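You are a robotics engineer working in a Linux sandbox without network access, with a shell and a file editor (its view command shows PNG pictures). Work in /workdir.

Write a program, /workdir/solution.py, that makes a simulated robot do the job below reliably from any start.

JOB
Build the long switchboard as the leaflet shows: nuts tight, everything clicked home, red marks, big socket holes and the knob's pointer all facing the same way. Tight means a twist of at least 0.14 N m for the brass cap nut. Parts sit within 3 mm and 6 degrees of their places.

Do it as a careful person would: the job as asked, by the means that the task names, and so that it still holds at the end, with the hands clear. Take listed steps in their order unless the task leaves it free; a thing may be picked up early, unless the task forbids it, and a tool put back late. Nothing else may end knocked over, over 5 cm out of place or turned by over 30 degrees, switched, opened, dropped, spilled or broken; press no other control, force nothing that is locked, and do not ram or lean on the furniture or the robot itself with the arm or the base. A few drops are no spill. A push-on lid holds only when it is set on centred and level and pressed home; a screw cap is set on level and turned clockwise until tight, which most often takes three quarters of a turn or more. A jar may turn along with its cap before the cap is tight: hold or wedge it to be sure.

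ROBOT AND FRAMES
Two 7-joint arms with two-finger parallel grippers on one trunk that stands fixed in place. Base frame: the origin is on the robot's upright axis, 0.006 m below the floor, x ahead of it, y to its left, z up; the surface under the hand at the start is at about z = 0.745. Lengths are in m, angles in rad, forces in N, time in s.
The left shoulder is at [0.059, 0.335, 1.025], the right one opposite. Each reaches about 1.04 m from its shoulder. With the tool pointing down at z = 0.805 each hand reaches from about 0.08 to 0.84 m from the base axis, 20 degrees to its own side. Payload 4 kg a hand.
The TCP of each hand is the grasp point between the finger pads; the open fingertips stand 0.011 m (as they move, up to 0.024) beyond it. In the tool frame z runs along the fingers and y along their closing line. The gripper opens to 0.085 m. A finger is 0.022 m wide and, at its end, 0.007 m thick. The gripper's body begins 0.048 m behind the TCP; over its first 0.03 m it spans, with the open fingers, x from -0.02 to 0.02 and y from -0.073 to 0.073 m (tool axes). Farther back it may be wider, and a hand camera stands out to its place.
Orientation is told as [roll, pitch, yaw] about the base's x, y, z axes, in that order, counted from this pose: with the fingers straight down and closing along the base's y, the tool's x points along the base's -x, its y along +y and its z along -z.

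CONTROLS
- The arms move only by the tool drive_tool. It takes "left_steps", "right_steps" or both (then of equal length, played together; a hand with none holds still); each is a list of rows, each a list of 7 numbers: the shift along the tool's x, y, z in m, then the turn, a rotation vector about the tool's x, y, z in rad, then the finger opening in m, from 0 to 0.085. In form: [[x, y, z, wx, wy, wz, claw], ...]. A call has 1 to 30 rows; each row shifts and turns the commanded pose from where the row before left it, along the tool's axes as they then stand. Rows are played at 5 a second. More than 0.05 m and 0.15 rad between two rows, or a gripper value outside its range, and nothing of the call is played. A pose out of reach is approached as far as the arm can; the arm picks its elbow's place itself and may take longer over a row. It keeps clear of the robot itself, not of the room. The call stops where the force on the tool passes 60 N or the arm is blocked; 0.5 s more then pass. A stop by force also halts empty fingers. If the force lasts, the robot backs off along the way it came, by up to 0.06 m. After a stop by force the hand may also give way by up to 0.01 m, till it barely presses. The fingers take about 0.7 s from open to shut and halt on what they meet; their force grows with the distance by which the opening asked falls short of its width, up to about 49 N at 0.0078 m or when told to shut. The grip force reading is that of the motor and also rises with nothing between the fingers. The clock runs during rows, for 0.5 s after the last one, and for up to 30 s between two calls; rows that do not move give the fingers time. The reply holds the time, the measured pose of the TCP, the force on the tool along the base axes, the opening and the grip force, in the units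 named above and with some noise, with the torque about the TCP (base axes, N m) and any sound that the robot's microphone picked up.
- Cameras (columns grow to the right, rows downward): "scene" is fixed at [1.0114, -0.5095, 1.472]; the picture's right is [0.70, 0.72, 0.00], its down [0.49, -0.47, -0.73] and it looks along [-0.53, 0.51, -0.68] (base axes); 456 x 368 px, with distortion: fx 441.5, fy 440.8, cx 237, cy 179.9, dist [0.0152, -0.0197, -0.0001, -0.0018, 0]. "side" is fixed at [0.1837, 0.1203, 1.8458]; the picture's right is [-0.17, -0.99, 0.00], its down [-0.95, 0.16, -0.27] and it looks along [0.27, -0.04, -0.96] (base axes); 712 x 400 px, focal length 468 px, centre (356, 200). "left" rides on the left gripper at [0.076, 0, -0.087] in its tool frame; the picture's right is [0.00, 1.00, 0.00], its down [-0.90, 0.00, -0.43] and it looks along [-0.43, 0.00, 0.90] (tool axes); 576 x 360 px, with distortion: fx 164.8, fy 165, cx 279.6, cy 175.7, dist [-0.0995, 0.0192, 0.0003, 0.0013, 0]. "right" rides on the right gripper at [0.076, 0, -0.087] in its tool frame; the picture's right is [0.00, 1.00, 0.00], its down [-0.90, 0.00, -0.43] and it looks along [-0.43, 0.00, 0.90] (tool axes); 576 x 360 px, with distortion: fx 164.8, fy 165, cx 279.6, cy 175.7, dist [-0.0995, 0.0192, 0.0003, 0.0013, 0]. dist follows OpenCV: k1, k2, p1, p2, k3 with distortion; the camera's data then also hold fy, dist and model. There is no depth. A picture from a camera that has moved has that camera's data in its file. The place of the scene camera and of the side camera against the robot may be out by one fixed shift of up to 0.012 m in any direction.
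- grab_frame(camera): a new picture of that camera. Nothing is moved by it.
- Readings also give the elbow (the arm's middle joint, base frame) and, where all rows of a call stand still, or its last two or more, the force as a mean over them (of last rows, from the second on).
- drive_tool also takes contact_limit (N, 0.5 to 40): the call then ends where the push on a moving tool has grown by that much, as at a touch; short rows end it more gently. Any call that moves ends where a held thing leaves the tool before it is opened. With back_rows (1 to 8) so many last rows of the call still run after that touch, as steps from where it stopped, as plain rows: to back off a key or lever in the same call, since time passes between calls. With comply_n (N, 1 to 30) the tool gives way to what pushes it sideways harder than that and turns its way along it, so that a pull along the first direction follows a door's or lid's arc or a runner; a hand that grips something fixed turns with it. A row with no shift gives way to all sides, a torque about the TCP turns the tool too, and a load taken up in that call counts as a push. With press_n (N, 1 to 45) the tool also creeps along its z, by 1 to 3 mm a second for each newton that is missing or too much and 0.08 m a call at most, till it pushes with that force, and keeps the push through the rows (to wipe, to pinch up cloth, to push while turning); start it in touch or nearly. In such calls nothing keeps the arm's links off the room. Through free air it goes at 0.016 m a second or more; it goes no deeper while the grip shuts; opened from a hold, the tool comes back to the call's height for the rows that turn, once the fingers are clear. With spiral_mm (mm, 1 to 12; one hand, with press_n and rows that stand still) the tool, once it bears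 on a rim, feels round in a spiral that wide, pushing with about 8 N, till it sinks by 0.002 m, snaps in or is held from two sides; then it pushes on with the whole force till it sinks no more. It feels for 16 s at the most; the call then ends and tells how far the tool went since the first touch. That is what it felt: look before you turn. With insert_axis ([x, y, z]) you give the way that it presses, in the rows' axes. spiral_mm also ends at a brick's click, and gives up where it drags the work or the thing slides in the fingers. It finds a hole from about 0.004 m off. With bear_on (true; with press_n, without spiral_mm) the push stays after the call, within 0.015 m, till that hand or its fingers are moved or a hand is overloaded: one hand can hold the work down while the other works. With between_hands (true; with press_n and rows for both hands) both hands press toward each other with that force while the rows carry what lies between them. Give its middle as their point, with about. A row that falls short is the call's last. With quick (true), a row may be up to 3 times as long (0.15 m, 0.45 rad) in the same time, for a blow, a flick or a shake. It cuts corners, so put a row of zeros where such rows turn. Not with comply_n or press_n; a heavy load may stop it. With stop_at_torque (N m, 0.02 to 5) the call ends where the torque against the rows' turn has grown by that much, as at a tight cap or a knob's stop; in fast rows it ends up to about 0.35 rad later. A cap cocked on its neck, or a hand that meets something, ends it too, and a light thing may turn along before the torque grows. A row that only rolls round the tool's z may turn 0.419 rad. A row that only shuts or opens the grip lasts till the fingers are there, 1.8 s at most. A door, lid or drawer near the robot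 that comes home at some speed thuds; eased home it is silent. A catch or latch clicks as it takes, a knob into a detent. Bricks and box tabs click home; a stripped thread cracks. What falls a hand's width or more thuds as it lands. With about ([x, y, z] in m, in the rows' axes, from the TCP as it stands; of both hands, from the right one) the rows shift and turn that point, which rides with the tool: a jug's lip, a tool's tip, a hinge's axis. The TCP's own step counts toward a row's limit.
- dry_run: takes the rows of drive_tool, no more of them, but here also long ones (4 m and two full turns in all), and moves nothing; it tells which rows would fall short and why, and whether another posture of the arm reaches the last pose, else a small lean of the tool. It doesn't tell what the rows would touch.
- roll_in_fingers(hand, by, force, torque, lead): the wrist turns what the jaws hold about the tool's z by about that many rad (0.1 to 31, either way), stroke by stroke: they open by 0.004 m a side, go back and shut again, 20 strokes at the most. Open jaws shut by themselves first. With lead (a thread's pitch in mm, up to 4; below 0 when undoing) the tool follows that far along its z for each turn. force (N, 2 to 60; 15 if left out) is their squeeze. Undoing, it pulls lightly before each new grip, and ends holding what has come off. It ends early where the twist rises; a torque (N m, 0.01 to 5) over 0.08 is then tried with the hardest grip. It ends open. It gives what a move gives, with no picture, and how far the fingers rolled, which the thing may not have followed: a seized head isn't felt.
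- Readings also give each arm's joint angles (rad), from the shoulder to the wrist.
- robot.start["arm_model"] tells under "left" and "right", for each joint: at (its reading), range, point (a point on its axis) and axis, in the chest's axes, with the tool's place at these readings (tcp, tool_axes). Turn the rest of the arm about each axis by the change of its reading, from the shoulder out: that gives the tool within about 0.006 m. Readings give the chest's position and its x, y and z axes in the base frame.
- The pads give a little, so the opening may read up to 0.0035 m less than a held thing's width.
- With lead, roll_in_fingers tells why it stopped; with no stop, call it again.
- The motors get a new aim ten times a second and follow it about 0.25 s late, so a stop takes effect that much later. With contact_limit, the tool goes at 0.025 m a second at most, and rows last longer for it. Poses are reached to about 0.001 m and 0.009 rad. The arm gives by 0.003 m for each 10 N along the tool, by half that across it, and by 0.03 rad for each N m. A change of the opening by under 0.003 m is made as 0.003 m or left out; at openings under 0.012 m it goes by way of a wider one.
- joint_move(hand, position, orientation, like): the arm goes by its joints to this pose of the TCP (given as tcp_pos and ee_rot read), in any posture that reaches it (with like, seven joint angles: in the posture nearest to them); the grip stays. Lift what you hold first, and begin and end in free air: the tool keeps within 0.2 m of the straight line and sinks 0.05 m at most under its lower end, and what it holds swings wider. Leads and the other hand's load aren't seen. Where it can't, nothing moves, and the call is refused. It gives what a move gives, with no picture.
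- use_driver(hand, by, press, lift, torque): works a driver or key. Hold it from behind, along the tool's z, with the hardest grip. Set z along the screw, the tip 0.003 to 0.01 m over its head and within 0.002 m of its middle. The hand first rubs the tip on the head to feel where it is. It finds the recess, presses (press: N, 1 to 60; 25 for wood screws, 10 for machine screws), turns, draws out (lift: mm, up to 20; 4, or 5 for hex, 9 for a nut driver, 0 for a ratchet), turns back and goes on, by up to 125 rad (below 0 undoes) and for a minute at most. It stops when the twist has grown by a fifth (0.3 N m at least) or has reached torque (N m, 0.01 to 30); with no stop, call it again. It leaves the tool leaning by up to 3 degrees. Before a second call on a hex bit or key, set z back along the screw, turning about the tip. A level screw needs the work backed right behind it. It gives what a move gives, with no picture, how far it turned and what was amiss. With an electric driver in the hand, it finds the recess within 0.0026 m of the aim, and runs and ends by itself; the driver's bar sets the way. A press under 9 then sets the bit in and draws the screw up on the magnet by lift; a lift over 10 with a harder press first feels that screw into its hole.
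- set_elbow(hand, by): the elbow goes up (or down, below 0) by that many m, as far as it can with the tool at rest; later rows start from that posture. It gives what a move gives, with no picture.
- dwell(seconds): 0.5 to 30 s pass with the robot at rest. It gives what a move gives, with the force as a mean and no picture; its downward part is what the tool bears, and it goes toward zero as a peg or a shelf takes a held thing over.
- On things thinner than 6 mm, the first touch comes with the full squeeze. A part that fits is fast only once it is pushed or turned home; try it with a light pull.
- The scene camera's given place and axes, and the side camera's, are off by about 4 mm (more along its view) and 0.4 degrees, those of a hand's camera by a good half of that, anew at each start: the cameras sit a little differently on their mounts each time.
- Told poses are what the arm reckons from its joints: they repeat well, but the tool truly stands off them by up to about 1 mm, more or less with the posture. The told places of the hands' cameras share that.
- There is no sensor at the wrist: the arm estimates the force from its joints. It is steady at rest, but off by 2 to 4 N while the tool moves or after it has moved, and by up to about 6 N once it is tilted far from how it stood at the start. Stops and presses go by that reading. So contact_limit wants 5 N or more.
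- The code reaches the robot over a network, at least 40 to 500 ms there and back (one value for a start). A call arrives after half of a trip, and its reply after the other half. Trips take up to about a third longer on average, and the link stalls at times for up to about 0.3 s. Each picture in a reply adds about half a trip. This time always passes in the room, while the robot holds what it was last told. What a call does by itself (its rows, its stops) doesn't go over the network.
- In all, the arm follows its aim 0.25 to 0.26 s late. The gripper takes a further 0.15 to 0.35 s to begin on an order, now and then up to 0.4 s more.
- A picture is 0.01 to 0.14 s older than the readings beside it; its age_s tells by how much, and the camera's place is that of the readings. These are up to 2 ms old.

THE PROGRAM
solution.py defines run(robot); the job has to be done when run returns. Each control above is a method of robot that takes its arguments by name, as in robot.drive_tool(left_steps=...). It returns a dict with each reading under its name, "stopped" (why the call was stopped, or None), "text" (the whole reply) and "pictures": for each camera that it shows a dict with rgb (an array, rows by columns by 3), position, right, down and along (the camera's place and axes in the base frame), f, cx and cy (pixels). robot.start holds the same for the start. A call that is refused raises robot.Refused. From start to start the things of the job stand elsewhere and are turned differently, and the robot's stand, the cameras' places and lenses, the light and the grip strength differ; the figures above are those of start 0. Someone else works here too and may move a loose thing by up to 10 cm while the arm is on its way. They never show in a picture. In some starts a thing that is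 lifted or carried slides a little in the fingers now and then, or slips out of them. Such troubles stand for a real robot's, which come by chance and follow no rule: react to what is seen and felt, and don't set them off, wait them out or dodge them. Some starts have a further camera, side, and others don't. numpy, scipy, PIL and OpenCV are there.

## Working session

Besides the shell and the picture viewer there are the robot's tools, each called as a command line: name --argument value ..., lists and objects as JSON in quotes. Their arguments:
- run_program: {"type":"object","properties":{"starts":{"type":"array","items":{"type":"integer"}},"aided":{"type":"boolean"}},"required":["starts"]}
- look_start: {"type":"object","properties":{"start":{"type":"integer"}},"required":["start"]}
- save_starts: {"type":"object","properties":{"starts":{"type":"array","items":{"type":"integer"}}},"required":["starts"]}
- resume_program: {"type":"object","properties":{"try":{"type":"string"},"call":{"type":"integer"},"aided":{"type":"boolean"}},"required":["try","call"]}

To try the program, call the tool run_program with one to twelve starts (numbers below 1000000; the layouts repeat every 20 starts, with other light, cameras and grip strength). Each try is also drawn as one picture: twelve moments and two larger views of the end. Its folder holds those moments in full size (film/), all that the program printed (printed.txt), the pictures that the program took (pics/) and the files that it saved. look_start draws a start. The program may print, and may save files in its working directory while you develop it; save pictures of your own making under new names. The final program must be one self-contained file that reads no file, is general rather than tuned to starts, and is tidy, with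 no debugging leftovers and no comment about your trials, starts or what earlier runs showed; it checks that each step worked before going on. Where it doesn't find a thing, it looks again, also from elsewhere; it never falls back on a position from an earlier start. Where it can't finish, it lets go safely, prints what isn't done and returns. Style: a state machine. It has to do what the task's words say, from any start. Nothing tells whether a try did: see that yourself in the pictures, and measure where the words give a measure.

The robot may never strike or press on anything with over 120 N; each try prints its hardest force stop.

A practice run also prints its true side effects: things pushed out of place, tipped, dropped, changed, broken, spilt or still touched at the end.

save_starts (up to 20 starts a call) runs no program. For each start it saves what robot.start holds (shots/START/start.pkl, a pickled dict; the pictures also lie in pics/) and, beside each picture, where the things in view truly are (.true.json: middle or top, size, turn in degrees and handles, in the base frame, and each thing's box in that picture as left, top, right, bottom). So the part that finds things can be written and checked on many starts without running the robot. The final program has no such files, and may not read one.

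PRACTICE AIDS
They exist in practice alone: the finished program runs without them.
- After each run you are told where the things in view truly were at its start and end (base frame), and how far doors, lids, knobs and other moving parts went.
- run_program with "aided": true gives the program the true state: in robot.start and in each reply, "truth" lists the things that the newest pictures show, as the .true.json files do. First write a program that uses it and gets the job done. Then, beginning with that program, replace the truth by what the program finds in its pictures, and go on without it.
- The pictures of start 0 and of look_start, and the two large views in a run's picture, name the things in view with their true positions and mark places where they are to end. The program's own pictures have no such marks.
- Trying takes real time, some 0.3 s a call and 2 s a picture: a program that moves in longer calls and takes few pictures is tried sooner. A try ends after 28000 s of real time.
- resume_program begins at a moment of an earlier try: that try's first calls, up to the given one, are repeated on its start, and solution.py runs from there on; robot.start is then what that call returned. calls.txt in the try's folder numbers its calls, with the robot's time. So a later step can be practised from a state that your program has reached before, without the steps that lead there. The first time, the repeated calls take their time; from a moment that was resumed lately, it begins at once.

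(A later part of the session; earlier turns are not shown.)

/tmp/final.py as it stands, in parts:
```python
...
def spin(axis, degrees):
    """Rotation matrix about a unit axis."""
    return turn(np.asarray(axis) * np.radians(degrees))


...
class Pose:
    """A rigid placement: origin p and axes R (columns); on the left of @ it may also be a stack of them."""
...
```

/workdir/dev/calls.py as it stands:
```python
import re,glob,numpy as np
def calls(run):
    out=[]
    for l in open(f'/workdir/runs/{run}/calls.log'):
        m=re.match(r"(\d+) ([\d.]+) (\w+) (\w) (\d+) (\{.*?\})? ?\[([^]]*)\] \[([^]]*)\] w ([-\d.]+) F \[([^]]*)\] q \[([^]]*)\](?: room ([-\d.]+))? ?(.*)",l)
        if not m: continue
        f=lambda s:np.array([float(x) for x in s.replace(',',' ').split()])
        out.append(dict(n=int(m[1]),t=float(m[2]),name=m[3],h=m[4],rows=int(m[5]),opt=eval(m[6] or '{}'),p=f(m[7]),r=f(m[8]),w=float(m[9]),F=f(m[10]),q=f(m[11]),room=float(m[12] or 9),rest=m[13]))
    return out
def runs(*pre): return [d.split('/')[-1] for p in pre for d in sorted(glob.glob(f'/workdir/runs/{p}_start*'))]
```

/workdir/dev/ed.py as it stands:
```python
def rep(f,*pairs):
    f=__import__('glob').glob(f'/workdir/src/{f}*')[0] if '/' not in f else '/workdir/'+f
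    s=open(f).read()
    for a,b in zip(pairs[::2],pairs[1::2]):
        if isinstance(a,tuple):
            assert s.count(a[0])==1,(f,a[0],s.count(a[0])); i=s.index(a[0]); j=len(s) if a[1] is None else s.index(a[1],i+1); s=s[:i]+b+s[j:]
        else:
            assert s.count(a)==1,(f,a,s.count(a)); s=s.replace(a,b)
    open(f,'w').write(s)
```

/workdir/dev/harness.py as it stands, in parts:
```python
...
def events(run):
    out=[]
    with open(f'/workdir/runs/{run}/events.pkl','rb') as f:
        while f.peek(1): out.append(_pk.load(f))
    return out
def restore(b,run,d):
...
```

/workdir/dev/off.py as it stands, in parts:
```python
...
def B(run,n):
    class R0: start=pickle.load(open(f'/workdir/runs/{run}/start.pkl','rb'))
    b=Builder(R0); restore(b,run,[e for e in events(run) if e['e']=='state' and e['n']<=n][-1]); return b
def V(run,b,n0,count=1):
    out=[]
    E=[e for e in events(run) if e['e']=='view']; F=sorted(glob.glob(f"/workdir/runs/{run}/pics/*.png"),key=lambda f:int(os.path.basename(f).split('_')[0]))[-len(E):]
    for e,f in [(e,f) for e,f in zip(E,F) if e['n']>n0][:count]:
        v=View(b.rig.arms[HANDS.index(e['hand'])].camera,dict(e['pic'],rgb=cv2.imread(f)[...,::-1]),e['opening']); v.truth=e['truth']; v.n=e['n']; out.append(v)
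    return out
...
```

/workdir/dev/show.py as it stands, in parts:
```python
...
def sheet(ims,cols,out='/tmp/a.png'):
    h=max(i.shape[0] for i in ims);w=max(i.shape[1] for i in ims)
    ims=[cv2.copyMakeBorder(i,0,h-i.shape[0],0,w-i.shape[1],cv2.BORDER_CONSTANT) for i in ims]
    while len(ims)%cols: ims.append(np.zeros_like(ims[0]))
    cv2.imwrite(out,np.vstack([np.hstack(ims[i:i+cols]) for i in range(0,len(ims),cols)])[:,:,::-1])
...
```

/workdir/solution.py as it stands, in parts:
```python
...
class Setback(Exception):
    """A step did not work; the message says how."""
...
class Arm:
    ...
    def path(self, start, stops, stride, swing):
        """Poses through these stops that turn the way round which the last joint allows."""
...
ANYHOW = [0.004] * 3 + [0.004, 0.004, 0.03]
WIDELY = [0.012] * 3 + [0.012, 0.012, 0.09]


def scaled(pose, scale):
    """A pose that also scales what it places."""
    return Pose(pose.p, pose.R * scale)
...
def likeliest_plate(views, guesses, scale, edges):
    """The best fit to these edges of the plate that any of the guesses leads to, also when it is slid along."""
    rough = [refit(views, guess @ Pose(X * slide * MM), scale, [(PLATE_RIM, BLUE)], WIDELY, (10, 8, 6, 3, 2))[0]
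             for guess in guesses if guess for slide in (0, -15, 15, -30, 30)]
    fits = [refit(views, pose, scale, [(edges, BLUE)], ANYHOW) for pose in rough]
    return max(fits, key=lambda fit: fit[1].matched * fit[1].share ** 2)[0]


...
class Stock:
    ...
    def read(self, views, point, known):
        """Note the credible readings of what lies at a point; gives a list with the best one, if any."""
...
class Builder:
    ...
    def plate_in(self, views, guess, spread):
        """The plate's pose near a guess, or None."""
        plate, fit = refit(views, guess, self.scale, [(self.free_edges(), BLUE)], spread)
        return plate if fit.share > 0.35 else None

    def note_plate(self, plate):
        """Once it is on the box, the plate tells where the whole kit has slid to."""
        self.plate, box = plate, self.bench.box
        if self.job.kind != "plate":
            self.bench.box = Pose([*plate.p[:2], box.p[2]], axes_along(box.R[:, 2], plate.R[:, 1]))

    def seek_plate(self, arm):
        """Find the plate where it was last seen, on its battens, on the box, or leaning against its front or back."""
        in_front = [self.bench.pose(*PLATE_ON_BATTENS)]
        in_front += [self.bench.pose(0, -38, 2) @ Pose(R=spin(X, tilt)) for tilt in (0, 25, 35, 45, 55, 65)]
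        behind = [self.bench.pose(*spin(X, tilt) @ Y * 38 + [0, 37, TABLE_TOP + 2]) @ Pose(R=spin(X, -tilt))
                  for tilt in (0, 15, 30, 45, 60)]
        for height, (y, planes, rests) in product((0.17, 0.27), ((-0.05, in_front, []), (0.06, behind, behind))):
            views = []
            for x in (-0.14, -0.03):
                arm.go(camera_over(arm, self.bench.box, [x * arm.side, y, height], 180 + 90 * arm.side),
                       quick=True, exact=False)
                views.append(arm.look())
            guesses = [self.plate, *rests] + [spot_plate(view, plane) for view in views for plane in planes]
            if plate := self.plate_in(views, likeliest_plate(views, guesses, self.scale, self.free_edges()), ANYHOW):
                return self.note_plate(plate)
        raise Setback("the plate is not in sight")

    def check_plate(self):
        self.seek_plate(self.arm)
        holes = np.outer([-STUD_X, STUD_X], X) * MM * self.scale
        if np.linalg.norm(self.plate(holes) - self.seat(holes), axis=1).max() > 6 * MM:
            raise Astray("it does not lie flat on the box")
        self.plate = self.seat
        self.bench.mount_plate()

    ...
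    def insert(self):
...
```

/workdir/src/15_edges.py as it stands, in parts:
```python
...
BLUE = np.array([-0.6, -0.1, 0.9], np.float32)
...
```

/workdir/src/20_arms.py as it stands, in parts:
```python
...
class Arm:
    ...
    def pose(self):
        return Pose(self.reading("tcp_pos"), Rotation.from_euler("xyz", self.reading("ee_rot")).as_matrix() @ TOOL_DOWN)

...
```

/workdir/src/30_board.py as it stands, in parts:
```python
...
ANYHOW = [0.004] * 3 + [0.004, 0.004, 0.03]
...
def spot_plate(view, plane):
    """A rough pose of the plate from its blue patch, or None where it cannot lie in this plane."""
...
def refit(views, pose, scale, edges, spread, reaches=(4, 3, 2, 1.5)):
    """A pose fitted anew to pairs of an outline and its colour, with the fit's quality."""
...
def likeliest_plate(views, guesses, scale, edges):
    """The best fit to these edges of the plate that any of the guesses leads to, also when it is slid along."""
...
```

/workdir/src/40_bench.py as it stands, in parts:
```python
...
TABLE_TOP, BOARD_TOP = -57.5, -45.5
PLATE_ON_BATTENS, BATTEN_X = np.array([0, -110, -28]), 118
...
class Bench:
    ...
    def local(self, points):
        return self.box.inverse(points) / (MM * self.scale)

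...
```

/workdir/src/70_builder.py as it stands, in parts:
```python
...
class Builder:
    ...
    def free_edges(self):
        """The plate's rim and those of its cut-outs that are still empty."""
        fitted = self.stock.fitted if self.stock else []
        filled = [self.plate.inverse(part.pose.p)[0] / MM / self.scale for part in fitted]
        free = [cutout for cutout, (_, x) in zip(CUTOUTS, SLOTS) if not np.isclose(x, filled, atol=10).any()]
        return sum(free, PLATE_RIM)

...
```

```bash
cd /workdir && cat > dev/t1.py <<'EOF'
from r5 import *
from calls import runs
def one(run):
    out=[]
    E=[e for e in events(run) if e['e']=='state']
    for e,nx in zip(E,E[1:]):
        if not e['jobs']: continue
        j=e['jobs'][0]
        if not ((e['state']=='LOCATE' and (j['kind']=='plate' or j['setbacks']>=1)) or (e['state']=='FASTEN' and j['kind']=='plate') or e['state']=='REVISIT'): continue
        b=B(run,e['n']); restore(b,run,e)
        allv=[v for v in V(run,b,e['n'],4) if v.n<=nx['n']]
        if j['kind']!='plate': allv=allv[:2]
        self=b
        in_front = [self.bench.pose(*PLATE_ON_BATTENS)]
        in_front += [self.bench.pose(0, -38, 2) @ Pose(R=spin(X, tilt)) for tilt in (0, 25, 35, 45, 55, 65)]
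        behind = [self.bench.pose(*spin(X, tilt) @ Y * 38 + [0, 37, TABLE_TOP + 2]) @ Pose(R=spin(X, -tilt)) for tilt in (0, 15, 30, 45, 60)]
        for k,(planes,rests) in enumerate(((in_front,[]),(behind,behind))):
            views=allv[2*k:2*k+2]
            if len(views)<2: break
            guesses = [self.plate, *rests] + [spot_plate(view, plane) for view in views for plane in planes]
            p,f=refit(views,likeliest_plate(views,guesses,b.scale,b.free_edges()),b.scale,[(b.free_edges(),BLUE)],ANYHOW)
            T=[t for v in views for t in (v.truth or []) if 'plate' in t['name']]
            err=np.linalg.norm(p.p-Z*.0015-T[0]['centre'])*1e3 if T else -1
            out.append((run,e['n'],e['state'],j['kind'],k,round(f.share,2),f.matched,round(err,1),round(p.tilt),T and T[0]['tilt']))
    return out
if __name__=='__main__':
    R=[r for a in('027','028','046','047') for r in runs(a)]
    A=sum(Pool(2).map(one,R),[])
    for a in sorted(A,key=lambda a:a[5])[:32]: print(a)
    print(len(A)); print([a for a in A if a[7]>5])
EOF
cd dev && time python t1.py
```

```text
('028_start1', 298, 'LOCATE', 'socket', 0, 0.0, 0, np.float64(2.1), 0, 0)
('028_start1', 658, 'LOCATE', 'switch', 0, 0.0, 0, np.float64(0.6), 0, 0)
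('028_start1', 759, 'LOCATE', 'switch', 0, 0.0, 0, np.float64(3.2), 0, 0)
('028_start1', 884, 'LOCATE', 'holder', 0, 0.0, 0, np.float64(3.2), 0, 0)
('028_start11', 427, 'LOCATE', 'switch', 0, 0.0, 0, np.float64(2.5), 0, 0)
('028_start11', 785, 'LOCATE', 'holder', 0, 0.0, 0, np.float64(5.8), 0, 0)
('028_start11', 820, 'LOCATE', 'holder', 0, 0.0, 0, np.float64(5.8), 0, 0)
('028_start12', 223, 'LOCATE', 'nut', 0, 0.0, 0, np.float64(1.1), 0, 0)
('028_start12', 258, 'LOCATE', 'nut', 0, 0.0, 0, np.float64(1.1), 0, 0)
('028_start12', 505, 'LOCATE', 'switch', 0, 0.0, 0, np.float64(0.7), 0, 0)
('028_start2', 129, 'LOCATE', 'nut', 0, 0.0, 0, np.float64(1.6), 0, 0)
('028_start2', 430, 'LOCATE', 'socket', 0, 0.0, 0, np.float64(0.4), 0, 0)
('028_start2', 743, 'LOCATE', 'lamp', 0, 0.0, 0, np.float64(1.4), 0, 0)
('028_start3', 232, 'LOCATE', 'nut', 0, 0.0, 0, np.float64(1.6), 0, 0)
('028_start3', 539, 'LOCATE', 'switch', 0, 0.0, 0, np.float64(1.4), 0, 0)
('028_start3', 580, 'LOCATE', 'switch', 0, 0.0, 0, np.float64(1.4), 0, 0)
('028_start3', 983, 'LOCATE', 'fan', 0, 0.0, 0, np.float64(3.9), 0, 0)
('028_start6', 550, 'LOCATE', 'switch', 0, 0.0, 0, np.float64(2.0), 0, 0)
('028_start6', 610, 'LOCATE', 'switch', 0, 0.0, 0, np.float64(2.0), 0, 0)
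('028_start6', 903, 'LOCATE', 'holder', 0, 0.0, 0, np.float64(1.6), 0, 0)
('028_start6', 1144, 'LOCATE', 'fan', 0, 0.0, 0, np.float64(1.8), 0, 0)
('028_start6', 1206, 'LOCATE', 'knob', 0, 0.0, 0, np.float64(1.0), 0, 0)
('028_start6', 1299, 'LOCATE', 'carrier', 0, 0.0, 0, np.float64(0.6), 0, 0)
('028_start6', 1327, 'LOCATE', 'carrier', 0, 0.0, 0, np.float64(0.6), 0, 0)
('028_start8', 400, 'LOCATE', 'socket', 0, 0.0, 0, np.float64(0.8), 0, 0)
('028_start8', 410, 'LOCATE', 'socket', 0, 0.0, 0, np.float64(0.8), 0, 0)
('028_start8', 463, 'LOCATE', 'socket', 0, 0.0, 0, np.float64(0.8), 0, 0)
('028_start8', 483, 'LOCATE', 'socket', 0, 0.0, 0, np.float64(0.8), 0, 0)
('028_start8', 508, 'LOCATE', 'socket', 0, 0.0, 0, np.float64(0.8), 0, 0)
('028_start8', 721, 'LOCATE', 'switch', 0, 0.0, 0, np.float64(1.5), 0, 0)
('028_start8', 761, 'LOCATE', 'switch', 0, 0.0, 0, np.float64(1.5), 0, 0)
('028_start8', 790, 'LOCATE', 'switch', 0, 0.0, 0, np.float64(1.5), 0, 0)
224
[('027_start5', 98, 'LOCATE', 'plate', 0, 0.45, 246, np.float64(8.6), 25, 0), ('028_start1', 817, 'LOCATE', 'switch', 0, 0.55, 12, np.float64(10.8), 0, 0), ('028_start11', 365, 'LOCATE', 'socket', 0, 0.91, 20, np.float64(15.2), 0, 0), ('028_start11', 785, 'LOCATE', 'holder', 0, 0.0, 0, np.float64(5.8), 0, 0), ('028_start11', 794, 'LOCATE', 'holder', 0, 0.69, 11, np.float64(17.4), 0, 0), ('028_start11', 820, 'LOCATE', 'holder', 0, 0.0, 0, np.float64(5.8), 0, 0), ('028_start11', 888, 'LOCATE', 'lamp', 0, 0.93, 14, np.float64(5.9), 0, 0), ('028_start11', 923, 'LOCATE', 'lamp', 0, 0.85, 11, np.float64(7.1), 0, 0), ('028_start11', 950, 'LOCATE', 'lamp', 0, 0.79, 11, np.float64(7.1), 0, 0), ('028_start9', 423, 'LOCATE', 'switch', 0, 1.0, 1, np.float64(29.7), 0, 0), ('028_start9', 1015, 'LOCATE', 'knob', 0, 0.38, 3, np.float64(15.0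), 0, 0), ('047_start22', 99, 'LOCATE', 'plate', 0, 0.32, 112, np.float64(136.1), 1, 10), ('047_start23', 197, 'LOCATE', 'plate', 0, 0.26, 173, np.float64(110.3), 1, 22), ('047_start25', 122, 'LOCATE', 'plate', 0, 0.42, 149, np.float64(99.8), 1, 23), ('047_start25', 137, 'LOCATE', 'plate', 0, 0.32, 128, np.float64(101.7), 2, 23), ('047_start28', 98, 'LOCATE', 'plate', 0, 0.24, 130, np.float64(94.1), 5, 9), ('047_start29', 102, 'LOCATE', 'plate', 0, 0.24, 126, np.float64(121.3), 6, 7), ('047_start29', 129, 'LOCATE', 'plate', 0, 0.33, 112, np.float64(58.2), 35, 0), ('047_start31', 103, 'LOCATE', 'plate', 0, 0.32, 126, np.float64(100.3), 0, 24), ('047_start34', 102, 'LOCATE', 'plate', 0, 0.3, 149, np.float64(24.9), 25, 0), ('047_start34', 102, 'LOCATE', 'plate', 1, 0.44, 176, np.float64(47.7), 0, 0), ('047_start34', 143, 'LOCATE', 'plate', 0, 0.3, 133, np.float64(94.2), 4, 20), ('047_start37', 126, 'LOCATE', 'plate', 0, 0.44, 223, np.float64(118.7), 0, 0), ('047_start37', 132, 'LOCATE', 'plate', 0, 0.42, 212, np.float64(118.9), 0, 0), ('047_start37', 138, 'LOCATE', 'plate', 0, 0.42, 215, np.float64(118.8), 0, 0), ('047_start37', 144, 'LOCATE', 'plate', 0, 0.42, 213, np.float64(118.9), 0, 0), ('047_start37', 150, 'LOCATE', 'plate', 0, 0.41, 210, np.float64(118.7), 0, 0), ('047_start37', 156, 'LOCATE', 'plate', 0, 0.42, 213, np.float64(118.7), 0, 0)]
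real	1m58.723s
user	1m57.379s
sys	0m1.629s
```

```bash
cd /workdir/dev && sed -i "s/('027','028','046','047')/('027','030','041','046','047')/; s/for a in sorted(A,key=lambda a:a\[5\])\[:32\]: print(a)/for a in sorted([a for a in A if a[7]<=5],key=lambda a:a[5])[:24]: print(*a)/; s/print(\[a for a in A if a\[7\]>5\])/print(sorted((a[5],a[6]) for a in A if a[7]>5))/" t1.py && time python t1.py; cat plain.py
```

```text
030_start33 218 LOCATE knob 0 0.53 293 0.7 0 0
047_start23 197 LOCATE plate 1 0.55 318 1.0 28 22
047_start23 271 FASTEN plate 0 0.57 331 2.5 1 0
047_start23 227 FASTEN plate 0 0.62 318 2.9 3 2
047_start23 249 LOCATE plate 0 0.63 325 2.9 3 2
047_start23 242 FASTEN plate 0 0.65 335 2.7 3 2
047_start23 171 LOCATE plate 0 0.76 506 1.5 0 0
047_start23 235 REVISIT plate 0 0.76 391 2.9 4 2
047_start28 124 FASTEN plate 0 0.76 384 0.5 0 0
047_start29 102 LOCATE plate 1 0.78 565 0.6 3 7
047_start25 137 LOCATE plate 1 0.79 466 0.5 27 23
047_start31 103 LOCATE plate 1 0.81 481 1.3 27 24
027_start0 96 LOCATE plate 0 0.84 658 1.6 1 0
041_start88 99 FASTEN plate 0 0.84 447 1.7 1 0
047_start34 143 LOCATE plate 1 0.84 463 0.5 20 20
027_start10 115 FASTEN plate 0 0.85 377 0.3 1 0
041_start88 105 REVISIT plate 0 0.85 464 1.7 2 0
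041_start88 118 LOCATE plate 0 0.86 469 1.6 2 0
030_start33 101 FASTEN plate 0 0.87 483 0.4 1 0
041_start88 112 FASTEN plate 0 0.87 474 1.7 2 0
047_start29 129 LOCATE plate 1 0.87 319 0.6 0 0
030_start33 201 LOCATE knob 0 0.88 473 0.3 0 0
027_start4 75 LOCATE plate 0 0.89 613 1.1 0 0
030_start21 75 LOCATE plate 0 0.89 611 0.7 0 0
120
[(0.24, 126), (0.24, 130), (0.26, 173), (0.3, 133), (0.3, 149), (0.32, 112), (0.32, 126), (0.32, 128), (0.33, 112), (0.41, 210), (0.42, 149), (0.42, 212), (0.42, 213), (0.42, 213), (0.42, 215), (0.44, 176), (0.44, 223), (0.45, 246)]
"""Rebuild state from the pictures of a plain (no harness) run: P(run) -> builder, dict number->View"""
from off import *
import json
def P(run,like):
    b=B(like,100)
    F=sorted(glob.glob(f'/workdir/runs/{run}/pics/*.json'),key=lambda f:int(os.path.basename(f).split('_')[0]))
    class D(dict):
        def __missing__(s,n):
            f=s.F[n]; h=HANDS.index(f.split('_')[-1][:-5])
            return View(b.rig.arms[h].camera,dict(json.load(open(f)),rgb=cv2.imread(f[:-4]+'png')[...,::-1]),0.085)
    W=D(); W.F={int(os.path.basename(f).split('_')[0]):f for f in F if f.split('_')[-1][:-5] in HANDS}; W.N=[n for n in W.F if n>0]
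    return b,W
real	1m11.464s
user	1m8.574s
sys	0m0.871s
```

```bash
cd /workdir/dev && cat > t2.py <<'EOF'
from off import *
run='047_start37'; b=B(run,126); vs=V(run,b,119,8)
for v in vs:
    T=[t for t in v.truth if 'plate' in t['name']]
    print(v.n, b.bench.local(b.plate.p).round(), T and (b.bench.local(np.array(T[0]['centre'])).round(),T[0]['tilt'],T[0]['yaw']))
sheet([v.rgb for v in vs[:4]],2)
EOF
python t2.py; cat show.py
```

```text
128 [-0.  8. 11.] (array([ -1., 129., -56.]), 0, -92.0)
130 [-0.  8. 11.] (array([ -1., 129., -56.]), 0, -92.0)
134 [-0.  8. 11.] (array([ -1., 129., -56.]), 0, -92.0)
136 [-0.  8. 11.] (array([ -1., 129., -56.]), 0, -92.0)
140 [-0.  8. 11.] (array([ -1., 129., -56.]), 0, -92.0)
142 [-0.  8. 11.] (array([ -1., 129., -56.]), 0, -92.0)
146 [-0.  8. 11.] (array([ -1., 129., -56.]), 0, -92.0)
148 [-0.  8. 11.] (array([ -1., 129., -56.]), 0, -92.0)
import sys,pickle,cv2,numpy as np,glob
def sheet(ims,cols,out='/tmp/a.png'):
    h=max(i.shape[0] for i in ims);w=max(i.shape[1] for i in ims)
    ims=[cv2.copyMakeBorder(i,0,h-i.shape[0],0,w-i.shape[1],cv2.BORDER_CONSTANT) for i in ims]
    while len(ims)%cols: ims.append(np.zeros_like(ims[0]))
    cv2.imwrite(out,np.vstack([np.hstack(ims[i:i+cols]) for i in range(0,len(ims),cols)])[:,:,::-1])
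def up(im,k): return cv2.resize(np.ascontiguousarray(im),None,fx=k,fy=k,interpolation=cv2.INTER_CUBIC)
def load(run): return pickle.load(open(glob.glob(f'/workdir/runs/{run:03d}_*/pics.pkl')[0],'rb'))
```

View /tmp/a.png

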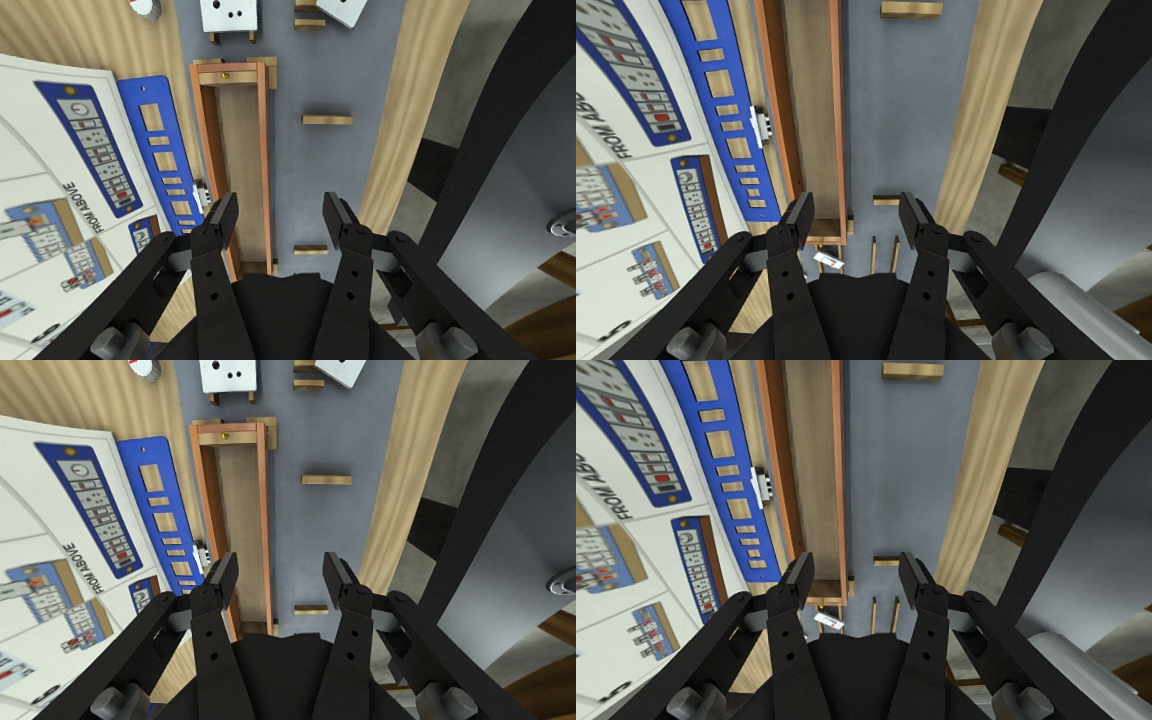

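```bash
cd /workdir && cat > /tmp/e2.py <<'EOF'
import sys; sys.path.insert(0,'/workdir/dev')
from ed import rep
rep('30','''    return max(fits, key=lambda fit: fit[1].matched * fit[1].share ** 2)[0]
''','''    best, _ = max(fits, key=lambda fit: fit[1].matched * fit[1].share ** 2)
    return refit(views, best, scale, [(edges, BLUE)], ANYHOW)
''',
'''WIDELY = [0.012] * 3 + [0.012, 0.012, 0.09]
''','''WIDELY = [0.012] * 3 + [0.012, 0.012, 0.09]

# The share of the plate's edges that a fit must match to be believed at all, and to end the search
FAIR_SHARE, CLEAR_SHARE = 0.35, 0.5
''')
rep('70','return plate if fit.share > 0.35 else None','return plate if fit.share > FAIR_SHARE else None',
'''        for height, (y, planes, rests) in product(''','''        finds = {}
        for height, (y, planes, rests) in product(''',
('''            if plate := self.plate_in(views, likeliest''','''    def check_plate'''),
'''            plate, fit = likeliest_plate(views, guesses, self.scale, self.free_edges())
            finds[fit.share] = plate
            if fit.share > CLEAR_SHARE:
                break
        if max(finds) <= FAIR_SHARE:
            raise Setback("the plate is not in sight")
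        self.note_plate(finds[max(finds)])

''')
EOF
python3 /tmp/e2.py && cat src/*.py > solution.py && awk 'length>120' solution.py; python -m pyflakes solution.py; cat dev/mock.py | head -30; cd dev; cat > t3.py <<'EOF'
from s8 import *
np.set_printoptions(precision=2)
for r in ('047_start23','041_start88'): print(np.array(one(r)))
EOF
python t3.py
```

```text
"""Kinematic mock: runs the state machine from a checkpoint with stubbed perception, to catch plain errors."""
import os,sys,pickle,tempfile,random
os.environ['OPENBLAS_NUM_THREADS']='1'
os.system('sh /workdir/dev/mk.sh'); sys.dont_write_bytecode=True; sys.path.insert(0,'/workdir')
import solution as S
from solution import *
run_=sys.argv[1]; trouble=float(sys.argv[2]) if len(sys.argv)>2 else 0
os.chdir(tempfile.mkdtemp()); st=pickle.load(open(f'/workdir/runs/{run_}/start.pkl','rb'))
class M:
    class Refused(Exception): pass
    start=st; r=dict(st)
    def drive_tool(s,**k):
        r=s.r=dict(s.r,stopped=None,heard='snap' if k.get('press_n',0)>20 and random.random()<.4 else None)
        for a in b.rig.arms:
            rows=k.get(a.name+'_steps')
            if not rows: continue
            P=a.pose; lim=3 if k.get('quick') else 1; assert len(rows)<=30
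            for w in rows:
                assert all(type(x) is float for x in w) and np.linalg.norm(w[:3])<=.05*lim and np.linalg.norm(w[3:6])<=.15*lim and 0<=w[6]<=.085,w
                P=P@Pose(w[:3],turn(w[3:6]))
                d=np.linalg.norm(a.to_wrist(P.p,P.R))
                if not a.span[0]-.02<d<a.span[1]+.013: print('reach',b.job,state,round(d,3))
            r[a.name+'_elbow']=sum(a.elbow_circle(P)[:2]); r[a.name+'_tcp_pos']=P.p; r[a.name+'_ee_rot']=Rotation.from_matrix(P.R@TOOL_DOWN).as_euler('xyz')
            r[a.name+'_joint angles']=[0]*6+[-a.side*a.winding(P.p,P.R)[1]]; r[a.name+'_grip_width']=w[6] or (b.plan.grasp.width if state is not State.FASTEN else 0)
            if w[6]==0 and random.random()<trouble: r['stopped']=random.choice(['the held thing left the tool','force'])
            r['time_s']+=len(rows)/5+.7
        return r
    def roll_in_fingers(s,**k): return dict(s.r,stopped='rose to the torque')
    def dry_run(s,**k): return dict(text='every row is in reach')
    def set_elbow(s,**k): return s.r
[[ 0.92 -1.56 -0.5   0.36  0.64  0.85  0.  ]
 [ 0.92 -1.56 -0.5   0.36  0.64  0.85  0.  ]]
[[ 0.89  0.91 -1.18  0.51  0.47  0.61  0.  ]
 [ 0.89  0.91 -1.18  0.51  0.47  0.61  0.  ]]
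python3.13: No module named pyflakes
```

```bash
cd /workdir && cat src/*.py > solution.py && cp solution.py /tmp/solution_v5.py && python -c "import ast;ast.parse(open('solution.py').read())" && grep -n "open(\|pickle\|/workdir" solution.py
```

```text
(no output)
```

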